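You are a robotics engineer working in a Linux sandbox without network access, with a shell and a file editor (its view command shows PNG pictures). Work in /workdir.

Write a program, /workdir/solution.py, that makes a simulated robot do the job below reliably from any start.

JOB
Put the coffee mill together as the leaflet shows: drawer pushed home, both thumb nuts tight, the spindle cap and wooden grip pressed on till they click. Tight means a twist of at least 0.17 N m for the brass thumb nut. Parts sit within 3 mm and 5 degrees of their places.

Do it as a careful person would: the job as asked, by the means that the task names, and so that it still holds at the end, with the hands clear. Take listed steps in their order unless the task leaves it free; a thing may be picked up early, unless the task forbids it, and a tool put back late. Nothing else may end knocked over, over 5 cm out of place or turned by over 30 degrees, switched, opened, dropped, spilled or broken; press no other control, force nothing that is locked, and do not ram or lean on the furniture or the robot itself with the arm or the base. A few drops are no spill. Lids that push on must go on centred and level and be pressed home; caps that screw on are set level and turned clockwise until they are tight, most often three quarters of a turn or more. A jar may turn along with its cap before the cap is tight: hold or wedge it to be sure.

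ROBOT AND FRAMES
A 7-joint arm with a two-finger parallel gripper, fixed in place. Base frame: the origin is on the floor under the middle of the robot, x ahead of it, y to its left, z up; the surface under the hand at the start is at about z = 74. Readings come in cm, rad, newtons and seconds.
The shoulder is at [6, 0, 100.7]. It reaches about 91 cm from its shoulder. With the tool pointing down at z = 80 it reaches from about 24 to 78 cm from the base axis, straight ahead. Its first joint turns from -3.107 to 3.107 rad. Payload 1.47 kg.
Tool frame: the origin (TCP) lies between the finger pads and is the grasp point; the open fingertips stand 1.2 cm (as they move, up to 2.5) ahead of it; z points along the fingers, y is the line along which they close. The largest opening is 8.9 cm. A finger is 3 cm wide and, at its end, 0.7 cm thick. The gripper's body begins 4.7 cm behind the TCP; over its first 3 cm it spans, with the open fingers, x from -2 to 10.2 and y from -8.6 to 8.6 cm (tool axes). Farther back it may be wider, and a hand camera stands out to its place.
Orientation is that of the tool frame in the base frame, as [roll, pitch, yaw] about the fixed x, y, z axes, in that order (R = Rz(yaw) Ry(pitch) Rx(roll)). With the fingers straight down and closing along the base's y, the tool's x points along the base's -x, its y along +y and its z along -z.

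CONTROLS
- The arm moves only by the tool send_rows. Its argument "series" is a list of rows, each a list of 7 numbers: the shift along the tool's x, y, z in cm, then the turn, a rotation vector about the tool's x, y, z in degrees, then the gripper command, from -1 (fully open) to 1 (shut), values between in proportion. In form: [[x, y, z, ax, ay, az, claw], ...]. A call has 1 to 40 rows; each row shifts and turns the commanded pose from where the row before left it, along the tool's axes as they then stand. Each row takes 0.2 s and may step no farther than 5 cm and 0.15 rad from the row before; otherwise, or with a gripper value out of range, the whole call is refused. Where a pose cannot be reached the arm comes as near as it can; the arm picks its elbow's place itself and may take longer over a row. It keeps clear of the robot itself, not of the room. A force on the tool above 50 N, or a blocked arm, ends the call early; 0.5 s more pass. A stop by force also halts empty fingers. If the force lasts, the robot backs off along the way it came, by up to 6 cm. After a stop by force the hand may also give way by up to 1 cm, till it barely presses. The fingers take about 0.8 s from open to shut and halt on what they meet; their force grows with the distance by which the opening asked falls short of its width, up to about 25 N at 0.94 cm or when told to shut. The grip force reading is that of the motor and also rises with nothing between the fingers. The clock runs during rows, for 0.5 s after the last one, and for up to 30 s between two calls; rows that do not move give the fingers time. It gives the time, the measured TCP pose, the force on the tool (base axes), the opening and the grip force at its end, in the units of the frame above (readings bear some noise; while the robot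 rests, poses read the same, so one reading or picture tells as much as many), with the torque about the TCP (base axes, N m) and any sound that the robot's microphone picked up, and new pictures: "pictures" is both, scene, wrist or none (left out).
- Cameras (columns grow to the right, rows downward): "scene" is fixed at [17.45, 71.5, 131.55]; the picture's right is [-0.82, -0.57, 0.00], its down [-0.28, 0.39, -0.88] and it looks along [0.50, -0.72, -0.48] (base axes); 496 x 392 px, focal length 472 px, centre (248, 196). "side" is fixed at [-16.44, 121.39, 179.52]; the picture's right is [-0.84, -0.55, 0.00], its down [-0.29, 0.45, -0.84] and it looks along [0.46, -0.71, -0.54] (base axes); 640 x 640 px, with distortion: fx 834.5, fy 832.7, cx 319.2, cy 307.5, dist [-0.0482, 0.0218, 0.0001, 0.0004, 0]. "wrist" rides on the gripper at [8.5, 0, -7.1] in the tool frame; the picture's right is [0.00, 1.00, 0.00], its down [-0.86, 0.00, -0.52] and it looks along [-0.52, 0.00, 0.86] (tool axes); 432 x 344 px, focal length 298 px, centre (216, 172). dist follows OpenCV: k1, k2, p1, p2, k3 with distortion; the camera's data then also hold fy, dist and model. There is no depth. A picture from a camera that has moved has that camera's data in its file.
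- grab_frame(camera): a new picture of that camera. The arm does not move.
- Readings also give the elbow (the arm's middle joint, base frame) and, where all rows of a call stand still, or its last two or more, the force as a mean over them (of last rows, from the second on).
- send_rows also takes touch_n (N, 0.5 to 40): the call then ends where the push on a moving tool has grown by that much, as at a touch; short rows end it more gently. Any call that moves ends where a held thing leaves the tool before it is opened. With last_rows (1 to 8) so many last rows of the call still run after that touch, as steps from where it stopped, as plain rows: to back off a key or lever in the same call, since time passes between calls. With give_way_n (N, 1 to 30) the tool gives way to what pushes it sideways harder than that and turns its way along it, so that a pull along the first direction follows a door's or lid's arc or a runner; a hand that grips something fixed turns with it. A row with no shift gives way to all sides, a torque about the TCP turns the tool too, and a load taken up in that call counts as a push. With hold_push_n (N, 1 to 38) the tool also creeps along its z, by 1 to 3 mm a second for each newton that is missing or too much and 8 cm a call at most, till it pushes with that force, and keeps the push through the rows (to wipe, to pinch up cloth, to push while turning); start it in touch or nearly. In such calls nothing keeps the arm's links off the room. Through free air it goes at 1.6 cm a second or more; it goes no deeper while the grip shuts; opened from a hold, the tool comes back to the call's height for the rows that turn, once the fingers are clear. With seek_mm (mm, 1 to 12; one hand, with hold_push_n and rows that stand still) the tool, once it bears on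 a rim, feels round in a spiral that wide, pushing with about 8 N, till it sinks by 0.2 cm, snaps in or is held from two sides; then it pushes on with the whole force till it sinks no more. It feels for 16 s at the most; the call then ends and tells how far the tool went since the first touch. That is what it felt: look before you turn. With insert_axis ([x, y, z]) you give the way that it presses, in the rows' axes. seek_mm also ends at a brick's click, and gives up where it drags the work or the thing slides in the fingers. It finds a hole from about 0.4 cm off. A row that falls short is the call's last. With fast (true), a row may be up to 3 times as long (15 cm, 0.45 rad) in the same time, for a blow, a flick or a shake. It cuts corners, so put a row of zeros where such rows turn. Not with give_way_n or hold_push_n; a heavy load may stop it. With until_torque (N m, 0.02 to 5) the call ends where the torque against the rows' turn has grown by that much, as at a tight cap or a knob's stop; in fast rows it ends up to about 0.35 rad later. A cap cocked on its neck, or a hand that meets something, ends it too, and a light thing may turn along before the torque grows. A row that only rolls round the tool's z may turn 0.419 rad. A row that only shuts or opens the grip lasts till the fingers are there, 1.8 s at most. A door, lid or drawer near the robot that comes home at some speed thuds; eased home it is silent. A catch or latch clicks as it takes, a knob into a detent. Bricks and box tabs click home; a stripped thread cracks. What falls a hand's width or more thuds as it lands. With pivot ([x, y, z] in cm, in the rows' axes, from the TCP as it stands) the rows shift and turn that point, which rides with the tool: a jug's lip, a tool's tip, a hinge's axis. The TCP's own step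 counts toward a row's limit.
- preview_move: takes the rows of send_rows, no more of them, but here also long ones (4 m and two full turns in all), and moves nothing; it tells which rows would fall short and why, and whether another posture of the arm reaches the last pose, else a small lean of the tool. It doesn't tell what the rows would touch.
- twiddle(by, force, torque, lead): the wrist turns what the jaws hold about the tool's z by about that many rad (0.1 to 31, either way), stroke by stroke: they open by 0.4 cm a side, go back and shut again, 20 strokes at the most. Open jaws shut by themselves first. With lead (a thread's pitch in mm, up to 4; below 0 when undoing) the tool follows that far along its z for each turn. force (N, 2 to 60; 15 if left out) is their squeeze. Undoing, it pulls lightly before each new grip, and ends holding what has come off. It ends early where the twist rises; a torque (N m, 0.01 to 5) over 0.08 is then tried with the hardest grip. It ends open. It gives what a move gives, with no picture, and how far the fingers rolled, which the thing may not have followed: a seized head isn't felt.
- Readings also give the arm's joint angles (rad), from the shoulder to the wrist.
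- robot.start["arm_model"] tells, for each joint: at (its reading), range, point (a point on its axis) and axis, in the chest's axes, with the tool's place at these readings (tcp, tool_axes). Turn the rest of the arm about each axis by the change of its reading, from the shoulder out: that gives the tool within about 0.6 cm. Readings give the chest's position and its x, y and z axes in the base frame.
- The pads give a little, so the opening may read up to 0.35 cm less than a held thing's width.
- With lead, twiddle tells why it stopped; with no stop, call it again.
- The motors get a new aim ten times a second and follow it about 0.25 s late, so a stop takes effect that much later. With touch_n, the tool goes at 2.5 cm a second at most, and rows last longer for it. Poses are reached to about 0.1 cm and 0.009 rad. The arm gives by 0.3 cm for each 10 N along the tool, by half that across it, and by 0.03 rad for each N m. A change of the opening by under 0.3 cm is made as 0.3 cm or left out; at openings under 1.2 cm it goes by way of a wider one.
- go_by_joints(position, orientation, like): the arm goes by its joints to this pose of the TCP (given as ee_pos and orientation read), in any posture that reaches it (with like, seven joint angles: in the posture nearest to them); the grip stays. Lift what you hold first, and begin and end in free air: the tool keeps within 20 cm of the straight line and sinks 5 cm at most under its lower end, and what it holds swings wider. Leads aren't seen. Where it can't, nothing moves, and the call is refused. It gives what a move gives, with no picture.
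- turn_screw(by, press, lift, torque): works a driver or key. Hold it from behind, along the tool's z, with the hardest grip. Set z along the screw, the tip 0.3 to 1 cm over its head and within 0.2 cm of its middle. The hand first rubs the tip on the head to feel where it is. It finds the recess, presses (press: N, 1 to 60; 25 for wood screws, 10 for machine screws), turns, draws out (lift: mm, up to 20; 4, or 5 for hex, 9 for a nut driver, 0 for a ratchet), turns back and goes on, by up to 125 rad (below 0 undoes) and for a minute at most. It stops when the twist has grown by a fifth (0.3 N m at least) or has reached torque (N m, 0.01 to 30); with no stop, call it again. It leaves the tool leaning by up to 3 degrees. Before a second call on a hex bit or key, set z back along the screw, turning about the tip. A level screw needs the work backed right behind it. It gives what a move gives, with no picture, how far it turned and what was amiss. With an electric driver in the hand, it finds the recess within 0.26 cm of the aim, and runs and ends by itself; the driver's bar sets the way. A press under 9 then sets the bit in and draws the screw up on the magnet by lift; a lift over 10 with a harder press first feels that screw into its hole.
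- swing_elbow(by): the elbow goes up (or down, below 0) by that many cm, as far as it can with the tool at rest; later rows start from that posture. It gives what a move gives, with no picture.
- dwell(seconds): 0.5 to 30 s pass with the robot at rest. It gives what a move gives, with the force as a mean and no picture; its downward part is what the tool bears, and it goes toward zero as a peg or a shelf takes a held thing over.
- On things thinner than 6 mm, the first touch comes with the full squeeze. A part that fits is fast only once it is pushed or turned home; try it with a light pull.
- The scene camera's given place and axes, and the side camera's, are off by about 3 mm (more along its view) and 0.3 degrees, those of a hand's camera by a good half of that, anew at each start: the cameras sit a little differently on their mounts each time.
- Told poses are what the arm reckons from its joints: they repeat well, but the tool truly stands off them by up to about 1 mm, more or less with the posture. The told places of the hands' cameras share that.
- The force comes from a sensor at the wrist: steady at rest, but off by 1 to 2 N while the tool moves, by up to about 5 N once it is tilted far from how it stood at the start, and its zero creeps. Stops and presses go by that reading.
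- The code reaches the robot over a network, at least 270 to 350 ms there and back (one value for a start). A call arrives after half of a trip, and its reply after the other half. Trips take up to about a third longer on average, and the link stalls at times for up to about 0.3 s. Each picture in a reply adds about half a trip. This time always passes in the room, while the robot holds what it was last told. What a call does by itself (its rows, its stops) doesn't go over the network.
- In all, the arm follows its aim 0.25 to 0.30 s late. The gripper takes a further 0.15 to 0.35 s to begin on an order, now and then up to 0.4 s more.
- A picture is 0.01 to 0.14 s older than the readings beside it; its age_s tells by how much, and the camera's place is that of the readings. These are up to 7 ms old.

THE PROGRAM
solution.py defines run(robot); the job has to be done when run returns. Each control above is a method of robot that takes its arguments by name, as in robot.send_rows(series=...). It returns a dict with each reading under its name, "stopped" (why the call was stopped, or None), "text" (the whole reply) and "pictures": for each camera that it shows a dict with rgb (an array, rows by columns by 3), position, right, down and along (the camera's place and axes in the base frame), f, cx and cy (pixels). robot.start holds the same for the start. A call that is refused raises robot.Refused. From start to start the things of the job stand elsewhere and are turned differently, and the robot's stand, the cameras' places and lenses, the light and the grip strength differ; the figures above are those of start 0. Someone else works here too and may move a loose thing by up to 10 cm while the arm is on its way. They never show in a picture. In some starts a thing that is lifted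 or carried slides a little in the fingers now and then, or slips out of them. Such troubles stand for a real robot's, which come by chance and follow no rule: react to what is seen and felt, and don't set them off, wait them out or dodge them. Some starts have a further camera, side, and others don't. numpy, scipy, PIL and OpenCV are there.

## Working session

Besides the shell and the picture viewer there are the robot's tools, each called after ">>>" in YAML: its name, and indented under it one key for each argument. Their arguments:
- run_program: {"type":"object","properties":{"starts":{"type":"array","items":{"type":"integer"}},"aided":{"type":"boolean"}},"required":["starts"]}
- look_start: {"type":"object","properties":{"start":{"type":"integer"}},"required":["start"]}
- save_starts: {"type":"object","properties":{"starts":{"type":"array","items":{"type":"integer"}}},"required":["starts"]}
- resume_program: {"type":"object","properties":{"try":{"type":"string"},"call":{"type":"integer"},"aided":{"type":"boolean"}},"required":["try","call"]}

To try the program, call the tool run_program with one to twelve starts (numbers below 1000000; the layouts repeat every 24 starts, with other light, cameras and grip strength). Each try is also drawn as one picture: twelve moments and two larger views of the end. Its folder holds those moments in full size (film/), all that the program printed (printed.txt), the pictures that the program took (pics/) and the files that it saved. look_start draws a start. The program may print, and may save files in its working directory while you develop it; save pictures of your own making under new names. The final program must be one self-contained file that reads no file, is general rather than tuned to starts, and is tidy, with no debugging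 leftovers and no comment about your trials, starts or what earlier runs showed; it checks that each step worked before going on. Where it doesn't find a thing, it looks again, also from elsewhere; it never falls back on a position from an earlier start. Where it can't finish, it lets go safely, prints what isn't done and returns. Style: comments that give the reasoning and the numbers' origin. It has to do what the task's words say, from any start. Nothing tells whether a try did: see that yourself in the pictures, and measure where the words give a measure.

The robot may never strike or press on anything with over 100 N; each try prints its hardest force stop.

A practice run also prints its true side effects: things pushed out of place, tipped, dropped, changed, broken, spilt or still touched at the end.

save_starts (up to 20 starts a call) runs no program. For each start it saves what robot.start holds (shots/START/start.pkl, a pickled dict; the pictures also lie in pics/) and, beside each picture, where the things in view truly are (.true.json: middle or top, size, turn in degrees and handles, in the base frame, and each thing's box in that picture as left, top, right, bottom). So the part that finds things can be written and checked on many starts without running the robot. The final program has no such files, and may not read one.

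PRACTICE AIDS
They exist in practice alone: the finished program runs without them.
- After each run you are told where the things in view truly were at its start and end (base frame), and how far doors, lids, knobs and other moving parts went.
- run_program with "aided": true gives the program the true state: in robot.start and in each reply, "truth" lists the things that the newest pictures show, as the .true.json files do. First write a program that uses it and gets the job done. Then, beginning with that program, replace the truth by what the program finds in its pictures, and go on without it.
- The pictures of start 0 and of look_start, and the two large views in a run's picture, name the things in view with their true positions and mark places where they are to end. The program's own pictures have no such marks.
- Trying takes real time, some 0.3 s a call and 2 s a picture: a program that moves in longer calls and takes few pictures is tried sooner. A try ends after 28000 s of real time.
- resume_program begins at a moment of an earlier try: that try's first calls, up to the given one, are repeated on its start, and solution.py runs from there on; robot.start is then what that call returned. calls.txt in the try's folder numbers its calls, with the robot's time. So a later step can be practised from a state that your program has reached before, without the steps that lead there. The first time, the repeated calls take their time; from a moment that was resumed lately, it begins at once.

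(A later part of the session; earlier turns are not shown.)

View /workdir/runs/050_start294/film.png

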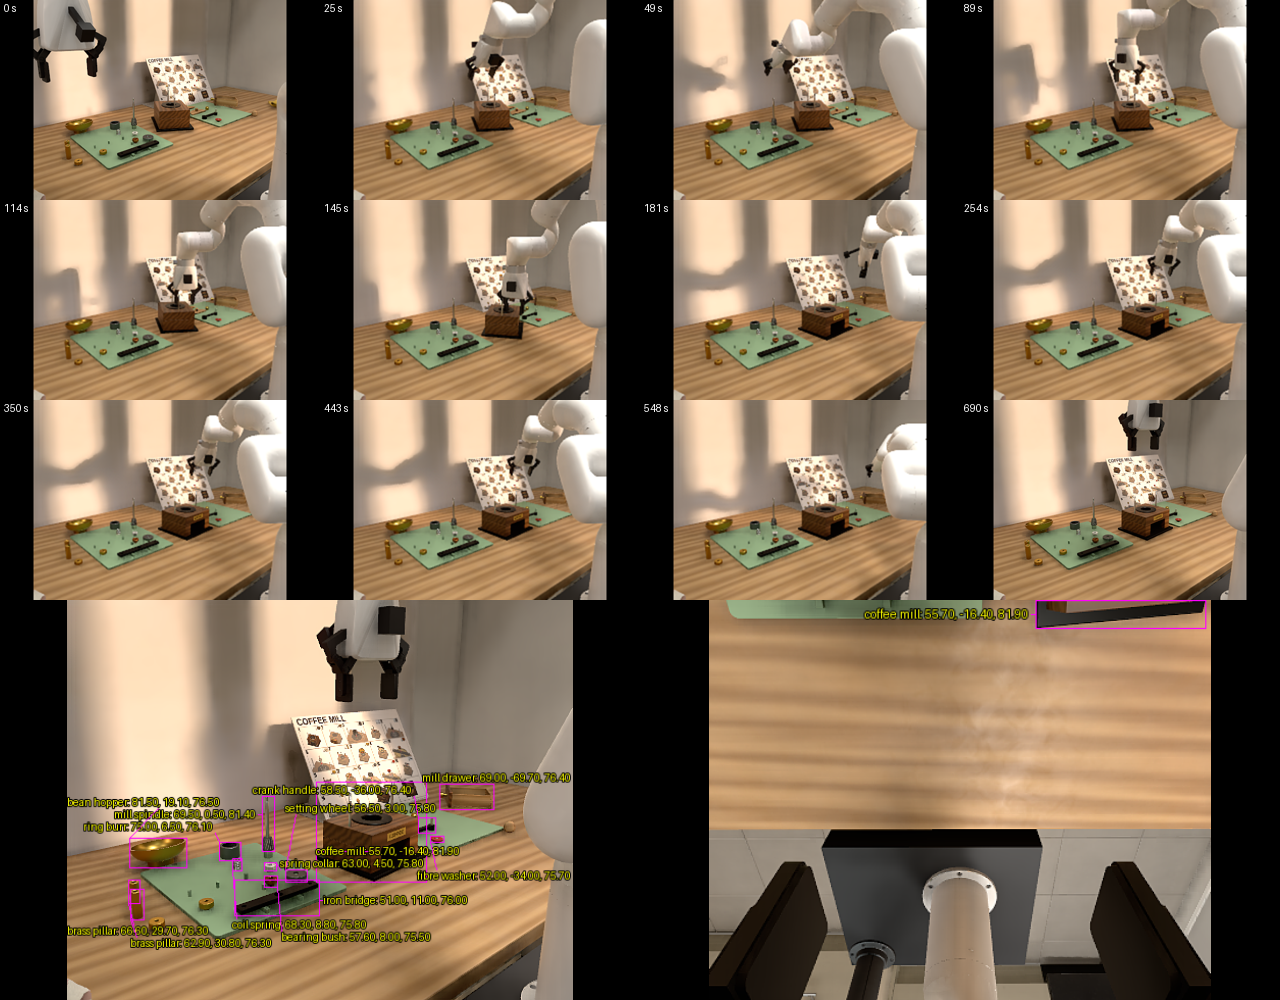

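```bash
cd /workdir; cat src/i_handle.py
```

```text
# ---------------------------------------------------------------- handling things

TOUCH = 4.0                     # N; the force reading wanders by 1 to 2 N while the tool moves
LIFT = 3.0                      # frees a part from the boards' pegs and from the spindle's holder


class Handler(Scout):
    """Takes parts, sets them down, and shifts the mill."""

    def push(self, goal, step=0.1, force=TOUCH):
        """Move till something is met.  A stop may be mere noise, so a second push has to confirm it."""
        for attempt in range(5):
            start = self.arm.pose
            if self.move(goal, step=step, touch_n=force):
                return True
            if attempt and length(self.arm.pose[:3, 3] - start[:3, 3]) < 0.08:
                break
            step = min(step, 0.15)
        return length(self.arm.pose[:3, 3] - goal[:3, 3]) < 0.08

    def hover(self, tool, opening, distance=HOVER):
        """Set the fingers to an opening and go to where they come in from.  They
        first draw back if something, such as the spindle's end, stands between them."""
        swept = np.concatenate([hand_balls(width) for width in np.linspace(opening, self.arm.opening, 5)])
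        places = np.array([backed(self.arm.aim, way) for way in (0, 2, 4, HOVER)])
        if number := clearance(posed(places, swept), self.things(), limit=1.5).argmax():
            self.move(places[number])
        self.arm.grip(opening)
        self.travel(backed(tool, distance))

    def take(self, part, grasp, start, views, lift):
        """Close the fingers on a part, lift it, and look how it sits in them."""
        arm, part.pose = self.arm, start
        self.hover(start @ grasp.tool, grasp.opening)
        view, others = self.look(), self.things(part)
        before, seen = score(part, views, others), len(view.outline(part, others)) > 30
        lean = 3 if part.shape.size > 2.5 else 0.3
        doubt = (0.3, 0.3, 0.2, lean, lean, 3 if part.spins else 0.001)
        fit(part, views + [view], others, doubt, start, reaches=(3, 2, 1.5))
        LOG("take", part.name, round(before, 2), round(score(part, [view], others), 2), seen, part.middle - carry(start, part.shape.middle))  #D
        SHOW("take_" + part.name, [view], [part], others)  #D
        if seen and score(part, [view], others) < 0.4 * before:
            raise Trouble(f"the {part.name} is no longer where it was seen")
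        tool = part.pose @ grasp.tool
        arrived = self.push(backed(tool, 1.2), 0.5) and self.push(tool, 0.2)
        if not arrived and length(arm.pose[:3, 3] - tool[:3, 3]) > 0.25:
            self.move(backed(arm.aim, HOVER))
            self.barred.append(tool)
            self.review(part)
            raise Trouble(f"the fingers met something on their way to the {part.name}")
        arm.grip(0)
        LOG("grip", arm.opening, grasp.width, (inverse(tool) @ arm.pose)[:3, 3])  #D
        if abs(arm.opening - grasp.width) > 0.35:
            width = arm.opening
            part.phantoms += [part.middle] * (width < 0.25)
            self.release(max(grasp.opening, width + 0.6))
            if width > grasp.width:
                self.barred.append(tool)
            raise Trouble(f"the fingers closed to {width:.1f} cm on the {part.name}, not to {grasp.width:.1f}")
        # The pads centre the part between them; along them it stays where it was.
        self.held, self.grasp, self.gauged, part.seat, part.misses = part, grasp, True, None, 0
        self.hold = shift(*(inverse(arm.pose) @ tool)[:3, 3] * [1, 0, 1]) @ inverse(grasp.tool)
        if not self.push(raised(arm.aim, lift), 0.5, 12):
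            self.release()
            raise Trouble(f"the {part.name} is caught on something")
        view = self.look()      # so far its place is equally unsure in all directions
        self.gauge(view, np.cross(part.middle - view.camera[:3, 3], view.tool[:3, 1]))
        sunk = (carry(start, part.shape.skin) + lift)[:, 2].min() - carry(part.pose, part.shape.skin)[:, 2].min()
        if sunk > 0.7:          # it may still be on its peg
            self.push(raised(arm.aim, sunk * Z), 0.5, 12)

    def gauge(self, view, way=Z, threaded=False):
        """Find how the held part sits between the pads.  It can only slide along them and swing round
        the line on which they close.  One picture can't tell a shift along its line of sight, so the `way`
        in which the part may be a little off is given.  A long slide is sought the way that it would fall."""
        part, tool, others = self.held, view.tool, self.things()
        pinch = carry(self.grasp.tool, (finger_reach(self.grasp.width) - 0.6) * Z)

        def axes(way):
            across = unit(np.cross(tool[:3, 1], way))
            return np.transpose([across, tool[:3, 1], np.cross(across, tool[:3, 1])])

        def refined(pose, way, slide, swing):
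            guess = Thing(part.shape, pose)
            fit(guess, [view], others, (0.001, 0.1, slide, rock, swing, rock), axes(way), reaches, True, pinch)
            return *evidence(guess, [view], others, True), guess.pose

        # The pads hold a small part, and the crank's hub, truer than a picture can tell.
        start, reaches = tool @ self.hold, (3, 2, 1.5)
        rock, swing = (1, 1.5) if part.shape.size > 2.5 and part.shape is not CRANK else (0.001, 0.4)
        if part.shape is HOPPER:        # the pads roll on its curved wall
            rock, reaches = 3, (7, 5, 3, 2, 1.5)
            start = max((refined(turn(tool[:3, 0], roll, carry(start, pinch)) @ start, way, 0.15, 2)
                         for roll in range(-9, 10, 3)), key=first)[2]
        shown, total, kept = refined(start, way, 0.15, swing)
        across, _, down = axes(Z).T
        offsets = lattice(3.5, 0.12, across, down)
        bias = 0.12 * np.sqrt(2 * np.abs(offsets @ across) + 0.15 * np.abs(offsets @ down))
        rough = []
        for swing in () if threaded else range(-100, 101, 4):
            swung = turn(tool[:3, 1], swing, carry(start, pinch)) @ start
            scores = view.sweep(part.shape, swung, offsets, True) - bias - 0.001 * abs(swing)
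            rough.append((scores.max(), swing, shift(*offsets[scores.argmax()]) @ swung))
        # Some edge of the room always fits a part of which little shows, so then a slide has to be clearly better.
        found, margin = [(shown / total, kept)], np.interp(total, (500, 1000), (0.12, 0.06))
        for _, swing, guess in sorted(rough, key=first)[-4:]:
            shown, own, guess = refined(guess, Z, 0.3, 3)
            found.append((shown / max(own, 0.8 * total) - margin - 0.003 * min(abs(swing), 40), guess))
        worth, pose = max(found, key=first)
        change = inverse(tool) @ pose @ inverse(self.hold)  #D
        LOG("gauge", part.name, round(total), [round(f[0], 2) for f in found], carry(pose, pinch) - carry(tool @ self.hold, pinch), np.degrees(rotation_vector(change)), self.arm.opening)  #D
        self.hold, part.pose, self.gauged = inverse(tool) @ pose, pose, worth > 0.2
        SHOW("gauge_" + part.name, [view], [part], others, True)  #D

    def release(self, opening=None):
        """Open the fingers and draw them straight back."""
        self.held = None
        self.arm.grip(opening or self.grasp.opening)
        self.move(backed(self.arm.aim, 1.5), step=0.5)
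        self.move(backed(self.arm.aim, HOVER - 1.5))

    def rests(self, part, reserved):
        """Poses in which a part could be let go over a free spot of the table, each with a cost.  Upright is
        best.  A round part that has to lie is so turned that a hand leaning by 55 degrees gets at its top."""
        spots = np.c_[GRID[::4, ::4].reshape(-1, 2), np.full(GRID[::4, ::4, 0].size, TABLE + 0.5)]
        away = length((spots - self.arm.shoulder)[:, :2])
        spots = spots[(away > (34 if tilt_of(part.pose) < 30 else 44)) & (away < 58) & (spots[:, 0] > 37)]
        room = clearance(dots(spots)[:, None], self.things(part) + reserved, False, part.shape.radius + 6)
        elsewhere = length((spots - part.middle)[:, :2]) > 4
        spot = spots[np.argmax(8 * room - length(spots - part.middle) + 30 * elsewhere)]
        yaws, drops = np.arange(0, 360, 20), (0, 0.4, 0.9)
        ways = [(turn(Z, yaw), drop, 6 * drop) for yaw in (yaws if part.spins else [0]) for drop in drops
                if part.shape is not SPINDLE]
        if part.spins:          # it falls flat when it is let go
            ways += [(turn(Z, yaw) @ turn(axis, lean), 0, 12 + abs(lean) / 3)
                     for yaw in yaws for axis in (X, Y) for lean in (-65, -35, 35, 65)]
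            if part.shape is DRAWER:    # on its back it is halfway there
                ways += [(turn(Z, yaw) @ turn(X, -90), 0, 24) for yaw in yaws]
        else:
            planner = self.planner(part)
            hands = np.array([shift(*spot + 2.7 * Z) @ hand_down(yaw + 180, 55) for yaw in yaws])
            paths = ways_in(hands)
            retake = planner.awkwardness(hands) + planner.crowding(paths, 4) + planner.stretching(paths)
            leans = (part.lies, 90) if part.lies < 70 else (part.lies,)
            choice = np.argsort(retake)[:6]
            if tilt_of(part.pose) > 135 and not part.flips:     # the hand has to lean so far that it can't get low
                choice, leans, drops = range(len(yaws)), (90, 103), (0.4, 1.2, 2, 2.8, 3.6)
            ways += [(turn(Z, yaws[k]) @ turn(Y, lean), drop, min(retake[k], 30) + 6 + 6 * drop + 10 * part.moves)
                     for k in choice for lean in leans for drop in drops]
        poses, costs = [], []
        for attitude, drop, cost in ways:
            for pose in part.alike(attitude @ shift(*-part.shape.middle)):
                poses.append(shift(*spot[:2], TABLE + drop - carry(pose, part.shape.skin)[:, 2].min()) @ pose)
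                costs.append(cost)
        return np.array(poses), np.array(costs, float)

    def put_down(self, reserved=()):
        """Set the held part down on a free spot."""
        part = self.held
        grasp = Grasp(inverse(self.hold), self.grasp.width, self.grasp.opening)
        poses, costs = self.rests(part, list(reserved))
        planner = self.planner()
        for drop in (0, 0.6, 1.5):      # the fingers may reach lower than the part
            tools = raised(poses, drop * Z) @ grasp.tool
            cost, number = planner.cheapest(grasp, tools, costs + planner.awkwardness(tools), LIFT * Z)
            if np.isfinite(cost):
                break
        else:
            raise Trouble(f"there is no place to put the {part.name} down")
        LOG("put_down", part.name, carry(poses[number], part.shape.middle), round(tilt_of(poses[number])), drop, round(cost, 1))  #D
        self.travel(raised(tools[number], (LIFT + (1 if self.gauged else 1.5 * part.shape.size)) * Z))
        self.gauge(self.look())
        tool = raised(poses[number], drop * Z) @ inverse(self.hold)
        if angle_between(tool[:3, 2], self.arm.pose[:3, 2]) > 10:   # it has swung on the way; better let it topple
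            tool = raised(self.arm.aim, (TABLE + drop - carry(part.pose, part.shape.skin)[:, 2].min()) * Z)
        falls = carry(tool @ self.hold, part.shape.skin)[:, 2].min() > TABLE + 1
        if self.push(raised(tool, 0.7 * Z), 0.4):
            self.push(tool if falls else raised(tool, -0.5 * Z), 0.15)
        self.release()

    def set_aside(self, part, views, reserved=(), lift=LIFT * Z, hemmed=None):
        """Move a part to a handier spot.  Where no grasp gets at it, raking it
        out and moving the part that hems it in are tried by turns."""
        plan = self.planner(part).carrying(part, lift, *self.rests(part, list(reserved)), LIFT * Z, 90)
        if plan:
            self.take(part, *plan[:2], views, lift)
            self.put_down(reserved)
            part.moves += 1
            return
        part.rakes += 1
        gaps = {other: other.distance(carry(part.pose, part.shape.skin)).min() for other in self.things(part)
                if other in self.parts and other.seat is None}
        if part.rakes % 2 or hemmed or min(gaps.values(), default=9) > 2:
            return self.rake(part)
        other = min(gaps, key=gaps.get)
        self.set_aside(other, self.find(other), reserved, hemmed=part)

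    def ways_for_rake(self, part):
        """Ways to draw a part by 4 cm, every 10 degrees round, each with a cost.  The part had
        better not run into anything, and should end within reach and with room above it."""
        skin, others = carry(part.pose, part.shape.skin), self.things(part)
        ways = np.array([4 * turn(Z, heading(part.middle - self.arm.shoulder) + angle)[:3, 0]
                         for angle in range(0, 360, 10)])
        now, then = (length((part.middle + way - self.arm.shoulder)[..., :2]) for way in (0, ways))
        costs = np.where(then > max(72, now + 1), np.inf, 0.5 * np.maximum(0, then - 70))
        obstacles = [thing for thing in others if thing not in self.boards or skin[:, 2].min() < TABLE + 0.4]
        for share in (0.15, 0.4, 0.7, 1):
            swept = dots((skin + share * ways[:, None] + 0.2 * Z).reshape(-1, 3)).reshape(len(ways), -1, 4)
            costs -= 3 * clearance(swept, obstacles, False, 1.5)
        above = part.middle + ways[:, None] + np.arange(2.5, 9)[:, None] * Z
        costs -= 2 * clearance(dots(above.reshape(-1, 3)).reshape(len(ways), -1, 4), others, False, 3)
        return ways, costs + np.random.default_rng(part.rakes).random(len(ways))    # a second try goes another way

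    def plan_rake(self, part, opening, tools, ways, costs, pressing=False):
        """The best of some hand poses and ways, given a cost for each pair: its cost, the opening, pose and way."""
        planner, alone, closed = self.planner(part), Planner(self.arm, [part]), min(opening, 2.4)

        def keep(count, more):
            best = np.argsort(costs.min(1) + more)[:count]
            return tools[best], (costs + more[:, None])[best]

        tools, costs = keep(3000, planner.awkwardness(tools) + planner.crowding(tools[:, None], closed))
        tools, costs = keep(600, planner.crowding(ways_in(tools), opening)
                            + planner.crowding(tools[:, None], (opening + closed) / 2) / 4
                            + alone.crowding(ways_in(tools)[:, int(pressing):], opening))
        tools, costs = keep(600 // np.isfinite(costs).sum(1).max(initial=1), planner.stretching(ways_in(tools)))
        tool, way = np.nonzero(np.isfinite(costs))
        if not len(tool):
            return np.inf, opening, None, None
        paths = np.array([[raised(tools[t], share * ways[w]) for share in (0, 0.5, 1)] for t, w in zip(tool, way)])
        costs = costs[tool, way] + planner.crowding(paths, closed) + planner.stretching(paths)
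        costs += planner.crowding(ways_in(paths[:, -1]), opening) / 4
        return costs.min(), opening, tools[tool[costs.argmin()]], ways[way[costs.argmin()]]

    def rake(self, part):
        """No proper grasp gets at a part, so it is drawn to where there is more room: nipped anyhow,
        or swept along with the shut fingers or, if there is no room for that, with their tips on its top."""
        skin, outward = carry(part.pose, part.shape.skin), heading(part.middle - self.arm.shoulder)
        top = skin[skin[:, 2] > skin[:, 2].max() - 0.15].mean(0)
        attitudes = np.array([hand_down(outward + yaw, lean) for lean in range(0, 70, 10) for yaw in range(0, 360, 10)])
        points = [part.middle, [*top[:2], (top[2] + skin[:, 2].min()) / 2]]
        offsets = list(itertools.product(np.linspace(-1, 1, 7), (0, 0.3, 0.6, 0.9, 1.2)))
        spots = list(itertools.product(points, offsets))
        surface = carry(part.pose, np.random.default_rng(0).permutation(part.shape.edges[0][:, 0])[:400])
        if part.shape.size > 4:         # a large part can be nipped anywhere
            spots += zip(surface[:90], itertools.cycle(offsets))
        tips = np.concatenate([shift(*point) @ attitudes @ shift(x, 0, depth) for point, (x, depth) in spots])
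        tips[:, 2, 3] = np.maximum(tips[:, 2, 3], TABLE + 0.16 + 1.5 * np.abs(tips[:, 2, 0]))   # the low corner
        holds = nip_depths(tips, surface)
        tips, risks = tips[holds > 0.25], 20 * np.maximum(0, 0.9 - holds[holds > 0.25, None])
        ways, costs = self.ways_for_rake(part)
        on_top = backed(shift(*top) @ attitudes[:108], finger_reach(0))
        behind, numbers, slips = sweeps(part, unit(ways))
        slips = np.where(numbers == range(len(ways)), slips, np.inf)
        plans = [self.plan_rake(part, 0, on_top, ways, np.tile(20 + costs, (len(on_top), 1)), True),
                 self.plan_rake(part, 0, behind, ways, 6 + slips + costs)]
        for opening in (3.8, 5.5, WIDEST) if len(tips) else ():
            plans.append(self.plan_rake(part, opening, backed(tips, finger_reach(3)), ways, risks + costs))
        number = np.argmin([plan[0] for plan in plans])
        cost, opening, tool, way = plans[number]
        LOG("rake", part.name, [round(plan[0], 1) for plan in plans])  #D
        if np.isinf(cost):
            raise Trouble(f"the fingers can't get at the {part.name}")
        LOG("rake", opening, tool[:3, 3], round(angle_between(tool[:3, 2], -Z)), way, self.arm.solve(tool)[0])  #D
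        self.hover(tool, opening)
        if number:
            self.push(tool, 0.3)
            self.arm.grip(0)
            LOG("nipped", self.arm.opening, self.arm.force, self.arm.joints)  #D
            self.push(raised(self.arm.aim, way), 0.3, 8)
            LOG("drawn", self.arm.opening, self.arm.force, self.arm.joints)  #D
        elif not self.push(backed(tool, -0.5), 0.2):
            self.move(raised(self.arm.aim, way), step=0.2, hold_push_n=4)
        self.arm.grip(opening)
        self.move(backed(self.arm.aim, HOVER))
        part.pose = raised(part.pose, way if number else way / 2)

    def ways_for_mill(self, home, stuck):
        """The best way to slide the mill home: aside from its neighbours, to a spot where it can
        turn, round, and into place.  Gives the way's poses and the parts that are in it."""
        start = np.r_[self.mill.pose[:2, 3], heading(self.mill.pose[:3, 0])]
        end = np.r_[home[:2, 3], start[2] + wrap(heading(home[:3, 0]) - start[2])]
        corners = np.array([[start, start + aside, [*via, start[2]], [*via, end[2]], end] for aside in lattice(3, 1.5)
                            for via in end[:2] + list(itertools.product((3, 0, -3, -6, -9, -12, -15), (0, -2, 2)))])
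        ways = np.concatenate([np.linspace(corners[:, leg], corners[:, leg + 1], count, axis=1)
                               for leg, count in enumerate((3, 8, 13, 6))], 1)
        costs = 0.1 * length(np.diff(corners[..., :2], axis=1)).sum(1)
        cos, sin = np.cos(np.radians(ways[..., 2:])), np.sin(np.radians(ways[..., 2:]))
        blocked = {}
        for thing in self.things(self.mill):
            points = carry(thing.pose, thing.shape.skin)
            points = points[length(points[:, :2] - (start + end)[:2] / 2) < 36]
            if not len(points):
                continue
            x, y = (points[::len(points) // 90 + 1, k] - ways[..., k, None] for k in (0, 1))
            gaps = np.maximum(np.abs(x * cos + y * sin) - 8.8, np.abs(y * cos - x * sin + 0.25) - 8.0).min(-1)
            if thing in self.parts:     # at the end it must leave the fingers room, and the drawer its lane
                lane = np.maximum(np.abs(x * cos + y * sin) - 8, np.abs(y * cos - x * sin + 16) - 9)[:, -1].min(-1)
                blocked[thing] = (gaps.min(1) < np.minimum(1.0, gaps[:, 0] - 0.15)) | (gaps[:, -1] < 1.8) | (lane < 0)
                costs += blocked[thing] * (40 if thing in stuck else 4)
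            else:
                costs += 6 * np.maximum(0, np.minimum(0.8, gaps[:, 0]) - gaps.min(1))
        best = costs.argmin()
        LOG("mill way", corners[best].round(1).tolist(), round(costs[best], 1), [part.name for part in blocked if blocked[part][best]])  #D
        way = [start]
        for corner in corners[best, 1:]:    # it twists in the fingers, so it is looked at every 3 cm or 15 degrees
            count = int(np.ceil(np.abs((corner - way[-1]) / (3, 3, 15)).max() - 0.1))
            way += list(np.linspace(way[-1], corner, 1 + count)[1:])
        return ([shift(x, y, TABLE) @ turn(Z, yaw) for x, y, yaw in way if abs(yaw - start[2]) < 125],
                [part for part in blocked if blocked[part][best]])

    def drag_mill(self, way):
        """Clamp the wall between the mill's well and its front or back, and slide the mill along.
        That takes up to 15 N.  False if it stuck."""
        arm, planner = self.arm, self.planner(self.mill)
        clamps = np.array([shift(0, side * 4.2, 10.35) @ hand_down(yaw) for side in (1, -1) for yaw in (0, 180)])
        tools = np.array(way) @ clamps[:, None]
        joints, reached = arm.solve(tools)
        wrist = np.unwrap(joints[:, 6].reshape(len(clamps), -1))
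        costs = np.abs(wrist).max(1) + planner.crowding(tools, 5.8) + 10 * ~reached.reshape(len(clamps), -1).all(1)
        clamp = clamps[costs.argmin()]
        self.hover(self.mill.pose @ clamp, 5.8)
        if not (self.refit_mill([self.look()]) and self.push(self.mill.pose @ clamp, 0.4)):
            self.move(backed(arm.aim, HOVER))
            raise Trouble("the fingers did not get into the mill's well")
        arm.grip(0)
        LOG("clamp", arm.opening)  #D
        for goal in way[1:] + way[-1:]:
            grasp = inverse(self.mill.pose) @ arm.aim
            went = arm.glide(goal @ grasp, step=1.0, degrees=5, touch_n=26)
            self.place_mill(arm.pose @ inverse(grasp))
            self.mill.pose = shift(*self.mill.pose[:2, 3], TABLE) @ turn(Z, heading(self.mill.pose[:3, 0]))
            found = self.search_mill([self.look()], 1.8, 18)
            if not (found and went) or angle_between((self.mill.pose @ clamp)[:3, 0], arm.pose[:3, 0]) > 23:
                break           # twisted any farther, the wall would lever the fingers open
            LOG("drag", self.mill.pose[:2, 3] - goal[:2, 3], round(wrap(heading(self.mill.pose[:3, 0]) - heading(goal[:3, 0]))), "lag", np.degrees(rotation_vector(inverse(self.mill.pose @ clamp) @ arm.pose))[2].round(), arm.opening, arm.force)  #D
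        arm.glide(self.mill.pose @ clamp, step=0.5, degrees=5, touch_n=10)      # take the twist out of the grip
        self.release(6.0)
        return went

    def bring_mill(self):
        """Slide the mill to where the arm reaches all round it: between the boards,
        50 cm from the shoulder, with the drawer's opening toward the robot."""
        between = np.mean([board.middle[1] for board in self.boards])
        home = shift(self.arm.shoulder[0] + 50, between, TABLE) @ turn(Z, -90)
        stuck, near = [], 2.2
        for _ in range(14):
            try:
                way, blockers = self.ways_for_mill(home, stuck)
                off = inverse(home) @ self.mill.pose
                blockers = [part for part in blockers if part not in stuck]
                if blockers:
                    stuck.append(part := blockers[0])
                    lane = [Thing(DRAWER, home @ shift(0, -y)) for y in (16, 22)]
                    self.set_aside(part, self.find(part), [Thing(MILL, pose) for pose in (*way, home)] + lane)
                    stuck.pop()
                elif length(off[:3, 3]) > near or abs(heading(off[:3, 0])) > 8:
                    if not self.drag_mill(way):
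                        near = 3.5      # the arm can work there too, with a little less choice
                    self.check_mill()
                    stuck = []
                else:
                    return
            except TROUBLES as trouble:
                self.recover(trouble)
        raise Trouble("the mill could not be brought within reach")

    def let_go(self):
        """Set the held part down: on a free spot if one will do, and else on whatever is below it."""
        try:
            self.put_down()
        except TROUBLES:
            if not self.held:
                raise
            self.push(raised(self.arm.aim, (TABLE - self.arm.aim[2, 3]) * Z), 0.3)
            self.release()

    def recover(self, trouble):
        """Get back to empty fingers in free air, with the mill's place known."""
        print("Trying again:", trouble)
        LOG("TROUBLE", trouble)  #D
        for remedy in [self.let_go] * bool(self.held) + [self.check_mill]:
            try:
                remedy()
            except TROUBLES as again:
                print("Trying again:", again)
                LOG("TROUBLE", again)  #D
```

```bash
cd /workdir; cat src/b_arm.py src/f_plan.py; cat tmp/t24.py tmp/t15.py
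```

```text
# ---------------------------------------------------------------- the arm

WIDEST = 8.89                   # the fingers' largest opening


def finger_reach(opening):
    """How far the fingertips stand ahead of the TCP.  They swing on links, so
    this changes with the opening; measured by touching the table."""
    return float(np.interp(opening, [0, 1.1, 2.2, 3.6, 5.3, 7.07, WIDEST],
                           [2.47, 2.54, 2.57, 2.45, 2.25, 1.87, 1.25]))


class Arm:
    """The robot's controls in terms of poses, and the arm's kinematics."""

    def __init__(self, robot):
        self.robot = robot
        model = {key: np.array(value, float)
                 for key, value in robot.start["arm_model"].items()}
        chest = shift(*robot.start["chest position"])
        chest[:3, :3] = np.transpose(robot.start["chest axes"])
        self.zero, self.limits = model["at"], model["range"]
        self.pivots = carry(chest, model["point"])
        self.axes = unit(model["axis"] @ chest[:3, :3].T)
        tool = shift(*model["tcp"])
        tool[:3, :3] = Rotation.from_matrix(model["tool_axes"].T).as_matrix()
        self.tool = chest @ tool
        self.shoulder = self.pivots[1]
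        self.claw, self.clicked = -1.0, False
        self.read(robot.start)
        self.aim = self.pose

    def read(self, reply):
        self.pose = shift(*reply["ee_pos"])
        self.pose[:3, :3] = Rotation.from_euler("xyz", reply["orientation"]).as_matrix()
        self.joints = np.array(reply["joint angles"], float)
        self.opening = reply["opening"]
        self.force = np.array(reply["contact_force"], float)  #D
        self.twist = reply["moment"][2]
        self.stopped = reply["stopped"] or ""
        self.text = reply["text"]
        for line in self.text.splitlines():
            if line.startswith("heard") and ("snap" in line or "pop" in line):
                self.clicked = line.rfind("snap") > line.rfind("pop")   # a push fit pops as it comes off

    def call(self, control, **arguments):
        try:
            self.read(getattr(self.robot, control)(**arguments))
        except self.robot.Refused as refusal:
            raise Trouble(f"{control} was refused: {refusal}") from None

    def forward(self, joints):
        """Tool poses, and each joint's pivot and axis, for rows of joint angles."""
        joints = np.atleast_2d(joints)
        link = np.tile(np.eye(4), (len(joints), 1, 1))
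        pivots, axes = [], []
        for pivot, axis, angle in zip(self.pivots, self.axes, (joints - self.zero).T):
            pivots.append(link[:, :3, :3] @ pivot + link[:, :3, 3])
            axes.append(link[:, :3, :3] @ axis)
            step = np.tile(np.eye(4), (len(joints), 1, 1))
            step[:, :3, :3] = Rotation.from_rotvec(np.outer(angle, axis)).as_matrix()
            step[:, :3, 3] = pivot - step[:, :3, :3] @ pivot
            link = link @ step
        return link @ self.tool, np.stack(pivots, 1), np.stack(axes, 1)

    def solve(self, poses):
        """Joint angles for tool poses, and which of them can be reached.  The
        third joint stays at zero, which keeps the elbow up, away from the table."""
        poses = np.reshape(poses, (-1, 4, 4))
        wrist = poses[:, :3, 3] - 22 * poses[:, :3, 2] - self.shoulder
        joints = np.tile([0, 0.2, 0, 1.3, 0, 1.1, 0], (len(poses), 1))
        joints[:, 0] = np.arctan2(wrist[:, 1], wrist[:, 0])
        rest = np.swapaxes(self.forward(joints)[0], 1, 2)[:, :3, :3] @ poses[:, :3, :3]
        joints[:, 6] = np.arctan2(rest[:, 1, 0] - rest[:, 0, 1], rest[:, 0, 0] + rest[:, 1, 1])
        todo = np.arange(len(poses))
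        for _ in range(40):     # damped least squares; 30 cm weigh as much as 1 rad
            now, pivots, axes = self.forward(joints[todo])
            miss = np.c_[(poses[todo, :3, 3] - now[:, :3, 3]) / 30, rotation_vector(
                poses[todo, :3, :3] @ np.swapaxes(now[:, :3, :3], 1, 2))]
            slope = np.concatenate([np.cross(axes, now[:, None, :3, 3] - pivots) / 30, axes], 2)
            slope[:, 2] = 0
            step = (slope @ np.linalg.solve(np.swapaxes(slope, 1, 2) @ slope + 1e-3 * np.eye(6),
                                            miss[..., None]))[..., 0]
            joints[todo] += step / np.maximum(1, np.abs(step).max(1) / 0.4)[:, None]
            todo = todo[length(miss) > 5e-4]
            if not len(todo):
                break
        joints[:, 6] = wrap(joints[:, 6], 2 * np.pi)
        reached = ((joints > self.limits[:, 0] + 0.06) & (joints < self.limits[:, 1] - 0.06)).all(1)
        reached &= (joints[:, 3] > 0.62) & (joints[:, 3] < 2.9)     # the elbow is straight at 0.4
        reached &= np.abs(joints[:, 4]) < 1.9                       # the wrist is not flipped over
        reached[todo] = False
        return joints, reached

    def jump(self, goal, swing=0.8, halvings=3):
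        """Go through free air, straight in the joints.  Tool and load have to keep near a
        straight line, so a wider swing (rad) is split, and so is one that is refused."""
        count = int(np.abs(goal - self.joints)[:6].max() / swing) + 1
        for joints in np.linspace(self.joints, goal, count + 1)[1:]:
            pose = self.forward(joints)[0][0]
            try:
                self.call("go_by_joints", position=pose[:3, 3].tolist(), like=joints.tolist(),
                          orientation=Rotation.from_matrix(pose[:3, :3]).as_euler("xyz").tolist())
            except Trouble:
                if not halvings:
                    raise
                if self.jump((self.joints + joints) / 2, swing, halvings - 1):
                    self.jump(joints, swing, halvings - 1)
            self.aim = self.pose
            self.asked = pose  #D
            if self.stopped:
                return False
        return True

    def rows(self, start, goal, step, degrees):
        """Rows for a straight move, in even steps no longer than those given."""
        way = goal[:3, 3] - start[:3, 3]
        spin = rotation_vector(start[:3, :3].T @ goal[:3, :3])
        count = int(max(1, np.ceil(length(way) / step), np.ceil(np.degrees(length(spin)) / degrees)))
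        frames = start[:3, :3] @ Rotation.from_rotvec(np.outer(range(count), spin / count)).as_matrix()
        return [[*(way / count @ frame), *np.degrees(spin / count), self.claw] for frame in frames]

    def send(self, rows, **options):
        self.call("send_rows", series=np.array(rows, float).tolist(), **options)

    def glide(self, *goals, step=3.0, degrees=7.0, **options):
        """Move straight through poses, with one step length for all or one for each.  Rows add up
        from the commanded pose, not the measured one, so that is tracked in `aim`.  True if not stopped."""
        start = self.aim
        rows = [row for leg in zip((start,) + goals, goals, np.broadcast_to(step, len(goals)))
                for row in self.rows(*leg, degrees)]
        for done in range(0, len(rows), 40):
            self.send(rows[done:done + 40], **options)
            if self.stopped or "out of reach" in self.text:
                self.aim = self.pose
                return False
        LOG("   glide", len(rows), "miss", self.pose[:3, 3] - goals[-1][:3, 3], np.degrees(rotation_vector(inverse(goals[-1]) @ self.pose)), *(["after jump", start[:3, 3] - self.asked[:3, 3]] if getattr(self, "asked", None) is not None else [])); self.asked = None  #D
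        self.aim = self.pose if "hold_push_n" in options else goals[-1]
        return True

    def grip(self, opening):
        """Bring the fingers to an opening; 0 is the full squeeze."""
        self.claw = float(np.clip(1 - 2 * opening / WIDEST, -1, 1))
        self.send([[0, 0, 0, 0, 0, 0, self.claw]])


# ---------------------------------------------------------------- keeping clear

WALL = 98.0                     # the wall behind the table, less a centimetre


@lru_cache(maxsize=64)
def hand_balls(opening):
    """Balls (x, y, z, radius) that fill the hand, in the tool's frame; the sizes are
    the task's, and for the links and the camera's bracket those seen in pictures."""
    tip, half, balls = finger_reach(opening), opening / 2, []
    for side in (1, -1):
        balls += [(x, side * (half + y), tip - 0.1, 0.1) for x in (-1.4, 0, 1.4) for y in (0.1, 0.6)]
        balls += [(x, side * (half + r), tip - back, r)
                  for back, r in ((0.35, 0.35), (1, 0.38), (1.7, 0.42), (2.5, 0.48), (3.3, 0.55))
                  for x in np.linspace(r - 1.5, 1.5 - r, 4)]
        balls += [(x, side * (half + out), tip - back, r)
                  for back, out, r in ((4.6, 1.15, 1.15), (6.1, 2.1, 1.4), (7.7, 3.0, 1.6)) for x in (-0.6, 0.6)]
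    balls += [(x, y, -5.6, 1.0) for x in (-1.4, 0, 1.4) for y in np.linspace(-4.2, 4.2, 7)]
    balls += [(0, y, -8.3, 2.9) for y in (-2.4, 0, 2.4)] + [(0, 0, z, 4.2) for z in (-13, -18, -23)]
    balls += [(-4.7, y, -10.2, 2.0) for y in (-1.2, 1.2)] + [(9, 0, -7, 2.1), (6.8, 0, -8.8, 1.6), (4.5, 0, -10.5, 1.6)]
    return np.array(balls)


def posed(poses, balls):
    """Balls carried by each of many poses."""
    centres = balls[:, :3] @ np.swapaxes(poses[..., :3, :3], -1, -2) + poses[..., None, :3, 3]
    return np.concatenate([centres, np.broadcast_to(balls[:, 3:], (*centres.shape[:-1], 1))], -1)


def dots(points):
    return np.c_[points, np.zeros(len(points))]


def forearm_balls(pivots):
    """Balls round the forearm and the wrist, for rows of the joints' pivots."""
    shares = np.linspace(0.2, 1, 5)[:, None]
    centres = pivots[:, None, 3] * (1 - shares) + pivots[:, None, 5] * shares
    return np.concatenate([centres, np.full((*centres.shape[:-1], 1), 6.5)], -1)


def clearance(balls, things, room=True, limit=3.0):
    """The smallest gap, up to a limit, between each row of balls and the things, the table and the wall."""
    flat = balls.reshape(-1, 4)
    centres, radii = flat[:, :3], flat[:, 3]
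    gaps = np.full(len(flat), limit)
    if room:
        gaps = np.minimum(gaps, np.minimum(centres[:, 2] - TABLE, WALL - centres[:, 0]) - radii)
    low, high = np.transpose([((line - radii).min() - limit, (line + radii).max() + limit) for line in centres.T])
    for thing in things:
        middle, half = thing.middle, np.abs(thing.pose[:3, :3]) @ (thing.shape.bounds[1] - thing.shape.middle)
        if (middle - half > high).any() or (middle + half < low).any():
            continue
        near = np.nonzero(centres[:, 2] - radii < middle[2] + half[2] + limit)[0]
        near = near[np.maximum(*(np.abs(centres[near, :2] - middle[:2]) - half[:2]).T) < radii[near] + limit]
        for solid in thing.shape.solids if len(near) else ():
            own = carry(solid.back @ inverse(thing.pose), centres[near])
            outside = reduce(np.maximum, np.maximum(solid.bounds[0] - own, own - solid.bounds[1]).T)
            close = outside < radii[near] + gaps[near]
            if close.any():
                gaps[near[close]] = np.minimum(gaps[near[close]], solid.distance(own[close]) - radii[near[close]])
    return gaps.reshape(balls.shape[:-1]).min(-1)


def raised(poses, vector):
    return shift(*vector) @ poses


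def backed(poses, distance):
    return poses @ shift(z=-distance)


# ---------------------------------------------------------------- grasps

class Pinch:
    """A line on a part that can lie between the pads, which then close along `across` to `width`."""

    def __init__(self, width, foot, top, across=Y, cost=0.0):
        self.width, self.across, self.cost = width, unit(across), cost
        self.foot, self.top = (end * Z if np.isscalar(end) else np.array(end, float) for end in (foot, top))


class Grasp:
    """The tool's pose in a part's frame, and the fingers' opening on it and beside it."""

    def __init__(self, tool, width, opening, cost=0.0):
        self.tool, self.width, self.opening, self.cost = tool, width, opening, cost


HOVER = 6.0                     # the fingers come in and go out straight over this distance


def ways_in(tools):
    return np.stack([backed(tools, way) for way in (0, 0.8, 2, 3.6, HOVER)], -3)


@lru_cache(maxsize=None)
def grasps_on(shape, pinches):
    """The ways to lay the pads on a shape's pinches: from all round, more or less deep,
    in the pads' middle or off it.  The more of the line they cover, the surer they hold."""
    grasps, alone = [], [Thing(shape, np.eye(4))]
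    for pinch in pinches:
        span, along = length(pinch.top - pinch.foot), unit(pinch.top - pinch.foot)
        line, reach = np.linspace(pinch.foot, pinch.top, 21), finger_reach(pinch.width)
        frame = shift(*line[10])
        frame[:3, :3] = np.transpose([np.cross(along, pinch.across), pinch.across, -along])
        depths = np.r_[span / 2 - 0.1, np.arange(min(0.35, span / 2) - span / 2, span / 2 + 1.3, 0.2 + span / 10)]
        ways = np.array(list(itertools.product(depths, (0, -0.85, 0.85))) + [(0.3, -1.18), (0.3, 1.18)])
        tools = np.array([frame @ turn(Y, pitch) for pitch in range(-180, 180, 15)])[:, None] @ np.array(
            [shift(aside, 0, depth - reach) for depth, aside in ways])
        x, _, z, _ = np.moveaxis(posed(inverse(tools), dots(line)), -1, 0)
        inside = np.minimum(1.45 - np.abs(x), np.minimum(reach - z, z - reach + 3.8))
        covered, deepest = span * np.mean(inside > 0.02, -1), inside.max(-1)
        costs = (pinch.cost + 3 * (1 - np.minimum(covered / min(span, 2.6), 1))
                 + 2 * np.maximum(0, 1 - deepest) + np.interp(np.abs(ways[:, 1]), (0, 0.85, 1.18), (0, 0.4, 4)))
        # Seen end-on, a part hides the pin that it has to find, and its own lean doesn't show.
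        slant = angle_between(tools[..., :3, :3] @ (-8.5, 0, 7.1 + reach), Z)
        costs += 4 * np.maximum(0, 1 - np.minimum(slant, 180 - slant) / 35)
        holds = (covered > min(0.45, 0.6 * span)) & (deepest > 0.28)
        for room, cramped in ((1.5, 0), (0.8, 1.5)):
            gaps = clearance(posed(ways_in(tools[holds]), hand_balls(pinch.width + room)), alone, False, 0.3).min(1)
            grasps += [Grasp(tool, pinch.width, pinch.width + room, cost + cramped)
                       for tool, cost, gap in zip(tools[holds], costs[holds], gaps) if gap > 0.22]
    return grasps


def nip_depths(tips, skin):
    """For poses of the fingertips' middle: how far inside the edges of both pads they
    would touch a part.  One that is touched at an edge gets squeezed out."""
    x, y, z, _ = np.moveaxis(posed(inverse(tips), dots(skin)), -1, 0)
    inside = np.minimum(1.5 - np.abs(x), -z)
    sides = [np.where(inside > 0, side * y, -9) for side in (1, -1)]
    return np.min([np.where(side > side.max(1, keepdims=True) - 0.08, inside, 0).max(1) for side in sides], 0)


def sweeps(part, ways, count=20000):
    """Random poses of the shut hand just behind a part, from which it could sweep that along one
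    of some level ways.  Gives the poses, and columns of their ways' numbers and of the risks of slipping past."""
    random, skin = np.random.default_rng(part.rakes), carry(part.pose, part.shape.edges[0][::3, 0]) - part.middle
    rears = np.where(np.abs(skin @ np.cross(Z, ways).T) < 1.5, skin @ ways.T, 0).min(0)
    numbers = random.integers(len(ways), size=count)
    frames = np.stack([ways, np.cross(Z, ways), Z + 0 * ways], -1)[numbers]     # x runs along the way
    facings = np.array([hand_down(yaw)[:3, :3] for yaw in range(0, 360, 90)])[random.integers(4, size=count)]
    attitudes = Rotation.from_rotvec(random.normal(0, (0.55, 0.55, 0.1), (count, 3))).as_matrix() @ facings
    block = np.array(list(itertools.product((-1.5, 0, 1.5), (-0.7, 0.7), finger_reach(0) - np.arange(0, 3, 0.3))))
    x, y, z = np.moveaxis(attitudes @ block.T, 1, 0)
    up = random.uniform(0.1, 0.65, count) * np.ptp(skin[:, 2]) + skin[:, 2].min() - z.min(1)
    level = z + up[:, None] < skin[:, 2].max() + 0.1        # these points of the fingers can touch the part
    front = np.where(level, x, -9).max(1)
    face = level & (x > front[:, None] - 0.4)
    left, right = np.where(face, y, 9).min(1), np.where(face, y, -9).max(1)
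    spot = random.uniform(left, right)
    places = np.c_[rears[numbers] - front - random.uniform(0.4, 0.3 + 0.2 * part.shape.size, count), -spot, up]
    tools = np.tile(np.eye(4), (count, 1, 1))
    tools[:, :3] = frames @ np.dstack([attitudes, places])
    risks = 10 * np.maximum(0, 0.8 - np.minimum(spot - left, right - spot)) + 5 * np.maximum(0, up + z.min(1) + 0.4)
    return raised(tools, part.middle), numbers[:, None], risks[:, None]


class Planner:
    """Chooses how the hand takes and sets down a part, and its way between poses, among known things."""

    def __init__(self, arm, things, barred=()):
        self.arm, self.things, self.barred = arm, things, barred

    def awkwardness(self, tools):
        """A cost for hand poses: leaning is bad, and so is a wrist turned far from its middle, or a pose like one
        that has failed.  The arm's kinematics keep the point 25 cm behind the TCP 21 to 72 cm from the shoulder."""
        lean = angle_between(tools[..., :3, 2], -Z)
        outward = (tools[..., :3, 3] - self.arm.shoulder) * [1, 1, 0]
        level = (tools[..., :3, 0] + tools[..., :3, 2] * tools[..., 2:3, 0]) * [1, 1, 0]
        stretch = length(tools[..., :3, 3] - 25 * tools[..., :3, 2] - self.arm.shoulder)
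        failed = sum((length(tools[..., :3, 3] - pose[:3, 3]) < 2.5) & (np.abs(tools[..., :3, 1] @ pose[:3, 1]) > 0.85)
                     for pose in self.barred)
        return np.where((lean < 95) & (stretch > 21) & (stretch < 72),
                        (lean / 22) ** 2 + (angle_between(level, outward) / 130) ** 2 + 5 * failed, np.inf)

    def crowding(self, poses, opening):
        """A cost for the smallest gap round the hand along each row of poses."""
        gaps = clearance(posed(poses, hand_balls(opening)), self.things, limit=1.5).min(1)
        return np.where(gaps > 0.06, 0.35 / np.maximum(gaps, 0.06) - 0.35 / 1.5, np.inf)

    def stretching(self, poses):
        """A cost for the arm's posture along each row of poses."""
        joints, reached = self.arm.solve(poses)
        reached &= clearance(forearm_balls(self.arm.forward(joints)[1]), self.things, limit=1.1) > 1
        joints = joints.reshape(len(poses), -1, 7)
        # Straight rows would flip the wrist where its middle joint passes through zero, except in the arm's own plane.
        smooth = (np.abs(joints[..., 5]).min(1) > 0.22) | (np.abs(joints[..., 4]).max(1) < 0.25)
        smooth &= np.ptp(joints, axis=1).max(1) < 1.0
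        cost = np.maximum(0, 0.9 - joints[..., 3].min(1)) + np.maximum(0, np.abs(joints[..., 6]).max(1) - 2.7)
        return np.where(reached.reshape(len(poses), -1).all(1) & smooth, 6 * cost, np.inf)

    def cheapest(self, grasp, tools, costs, way, most=np.inf):
        """Of some places where the fingers could take or leave a part, the best: its cost and its number.
        The open hand comes or goes along its axis, and the closed one along `way`."""
        numbers = np.nonzero(costs < most)[0]
        if len(numbers):
            numbers = numbers[np.argsort(rough := costs[numbers] + self.crowding(tools[numbers, None], grasp.opening))]
            numbers = numbers[:min(6, np.sum(rough < most))]
        if not len(numbers):
            return np.inf, None
        coming = ways_in(tools[numbers])
        going = np.stack([raised(tools[numbers], share * way) for share in (0, 0.15, 0.4, 0.7, 1)], 1)
        costs = costs[numbers] + np.maximum(self.crowding(coming, grasp.opening), self.crowding(going, grasp.width))
        left = costs < most
        if left.any():
            costs[left] += self.stretching(np.stack([coming[left, 0], coming[left, -1], going[left, -1]], 1))
        return costs.min(), numbers[costs.argmin()]

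    def carrying(self, part, lift, goals, extra, entry, best=24.0):
        """The cheapest grasp that takes a part and brings it to one of the goals: the grasp, the part's
        pose as the grasp takes it, and the goal.  None if all cost more than leaning by 60 degrees."""
        starts, grasps = part.alike(part.pose), grasps_on(part.shape, part.pinches)

        def leaning(poses, grasp):
            tools = poses @ grasp.tool
            corner = tools[:, 2, 3] + finger_reach(grasp.width) * tools[:, 2, 2] - 1.5 * np.abs(tools[:, 2, 0])
            return np.where(corner > TABLE + 0.05, self.awkwardness(tools), np.inf)

        takes = np.array([leaning(starts, grasp) for grasp in grasps])
        grasps, takes = list(itertools.compress(grasps, able := takes.min(1) < best)), takes[able]
        puts = np.reshape([1.5 * leaning(goals, grasp) + extra for grasp in grasps], (-1, len(goals)))
        bounds = [grasp.cost for grasp in grasps] + takes.min(1) + puts.min(1)
        choice = None
        for number in np.argsort(bounds):
            grasp, most = grasps[number], best - 0.15 - 0.02 * best     # a small gain isn't worth the search
            if bounds[number] >= most:
                break
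            most -= grasp.cost
            put, goal = self.cheapest(grasp, goals @ grasp.tool, puts[number], entry, most - takes[number].min())
            take, start = self.cheapest(grasp, starts @ grasp.tool, takes[number], lift, most - put)
            if grasp.cost + take + put < best:
                best, choice = grasp.cost + take + put, (grasp, starts[start], goals[goal])
        self.cost = best  #D
        return choice

    def gaps_along(self, joints, balls):
        tools, pivots, _ = self.arm.forward(joints)
        return tools, np.minimum(clearance(posed(tools, balls), self.things),
                                 clearance(forearm_balls(pivots), self.things))

    def route(self, goal, balls):
        """Joint angles to go through to a pose, straight in the joints from one to the next:
        directly, or over poses above the start and the end.  None if there is no such way."""
        heights = (3, 7, 12, 18, 25)
        ends = []
        for pose, joints in ((self.arm.pose, self.arm.joints), (goal, self.arm.solve(goal)[0][0])):
            inward = unit((self.arm.shoulder - pose[:3, 3]) * [1, 1, 0])
            solved, reached = self.arm.solve([raised(pose, height * (Z + pull * inward))
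                                              for height in heights for pull in (0, 0.5, 1.2)])
            rungs = zip(heights, solved.reshape(-1, 3, 7), reached.reshape(-1, 3))
            ends.append([(0, joints)] + [(height + 2, options[able.argmax()])
                                         for height, options, able in rungs if able.any()])
        rims, rim_gaps = self.gaps_along([end[0][1] for end in ends], balls)

        @lru_cache(maxsize=None)
        def along(*pair):
            a, b = (ends[side][number][1] for side, number in pair)
            return self.gaps_along(np.linspace(a, b, 2 + int(np.abs(b - a) @ (45, 45, 20, 35, 15, 20, 7))), balls)

        def free(care, *pair):
            # The arm cuts corners, so a way keeps 2 cm clear, except right above an end that is itself tighter.
            tools, gaps = along(*pair)
            need = np.min([min(gap, 0.7 * care * gap) - 0.05 + 0.3 * care * length(tools[:, :2, 3] - rim[:2, 3])
                           for rim, gap in zip(rims, rim_gaps)], 0)
            return (gaps > np.minimum(need, 2.0 * care)).all()

        def ladder(care, side, top):
            """Straight in the joints is bowed in the room, so a way up may have to call at lower poses."""
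            for rung in range(top):
                if free(care, (side, rung), (side, top)) and (below := ladder(care, side, rung)):
                    return below + [ends[side][top][1]]
            return [] if top else [ends[side][0][1]]

        pairs = sorted(itertools.product(*(range(len(end)) for end in ends)),
                       key=lambda pair: ends[0][pair[0]][0] + ends[1][pair[1]][0])
        for care, (i, j) in itertools.product((1, 0.3), pairs):
            if (up := ladder(care, 0, i)) and (down := ladder(care, 1, j)) and free(care, (0, i), (1, j)):
                return up[1:] + down[::-1]
        return None
from t15 import *
def stop(*a,**k): raise Stop
for run,n,name in eval(sys.argv[1]):
    j,V,p=setup(run,n,name); j.hover=stop; print(run,n,name,p.middle,round(tilt_of(p.pose))); t=time.time()
    try: j.rake(p)
    except Stop: pass
    except Trouble as e: print(e)
    print('took',round(time.time()-t))
import sys,time; sys.path.insert(0,'/workdir/dev')
from replay import *
class Stop(Exception): pass
def setup(run,n,name):
    j,V,T=load(run,n)
    p=min([q for q in j.part(name) if q.seat is None and q.pose is not None],key=lambda q:length(q.middle-carry(T[0],q.shape.middle))); p.pose=T[0]
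    return j,V,p
def show(j,p,plan):
    if plan is None: print('  no plan'); return
    g,s,e=plan; a,b=s@g.tool,e@g.tool
    pit=lambda t:round(np.degrees(np.arctan2(t[2,0],-t[2,2])))
    tip=carry(a,[[x,0,finger_reach(g.width)] for x in(-1.5,1.5)])
    print('  width',g.width,'open',g.opening,'gcost',round(g.cost,1),'take pitch',pit(a),'dir',a[:3,2],'put pitch',pit(b),'dir',b[:3,2],'tilt',round(tilt_of(e)),'at',carry(e,p.shape.middle),'low corner',tip[tip[:,2].argmin()]-p.middle)
if __name__=='__main__':
  for run,n,name in (('048_start270',501,'bush'),('048_start270',519,'bush'),('048_start271',726,'nut'),('048_start271',764,'nut'),('048_start266',524,'nut')):
    j,V,p=setup(run,n,name); print(run,n,p.middle,round(tilt_of(p.pose))); t=time.time()
    pl=j.planner(p); plan=pl.carrying(p,LIFT*Z,*j.rests(p,[]),LIFT*Z,90); show(j,p,plan); print('  cost',round(pl.cost,1),round(time.time()-t,1))
```

>>> save_starts:
  starts: [294]

```text
shots/294: start.pkl, pics/000_scene.true.json, pics/000_wrist.true.json, pics/000_side.true.json
```

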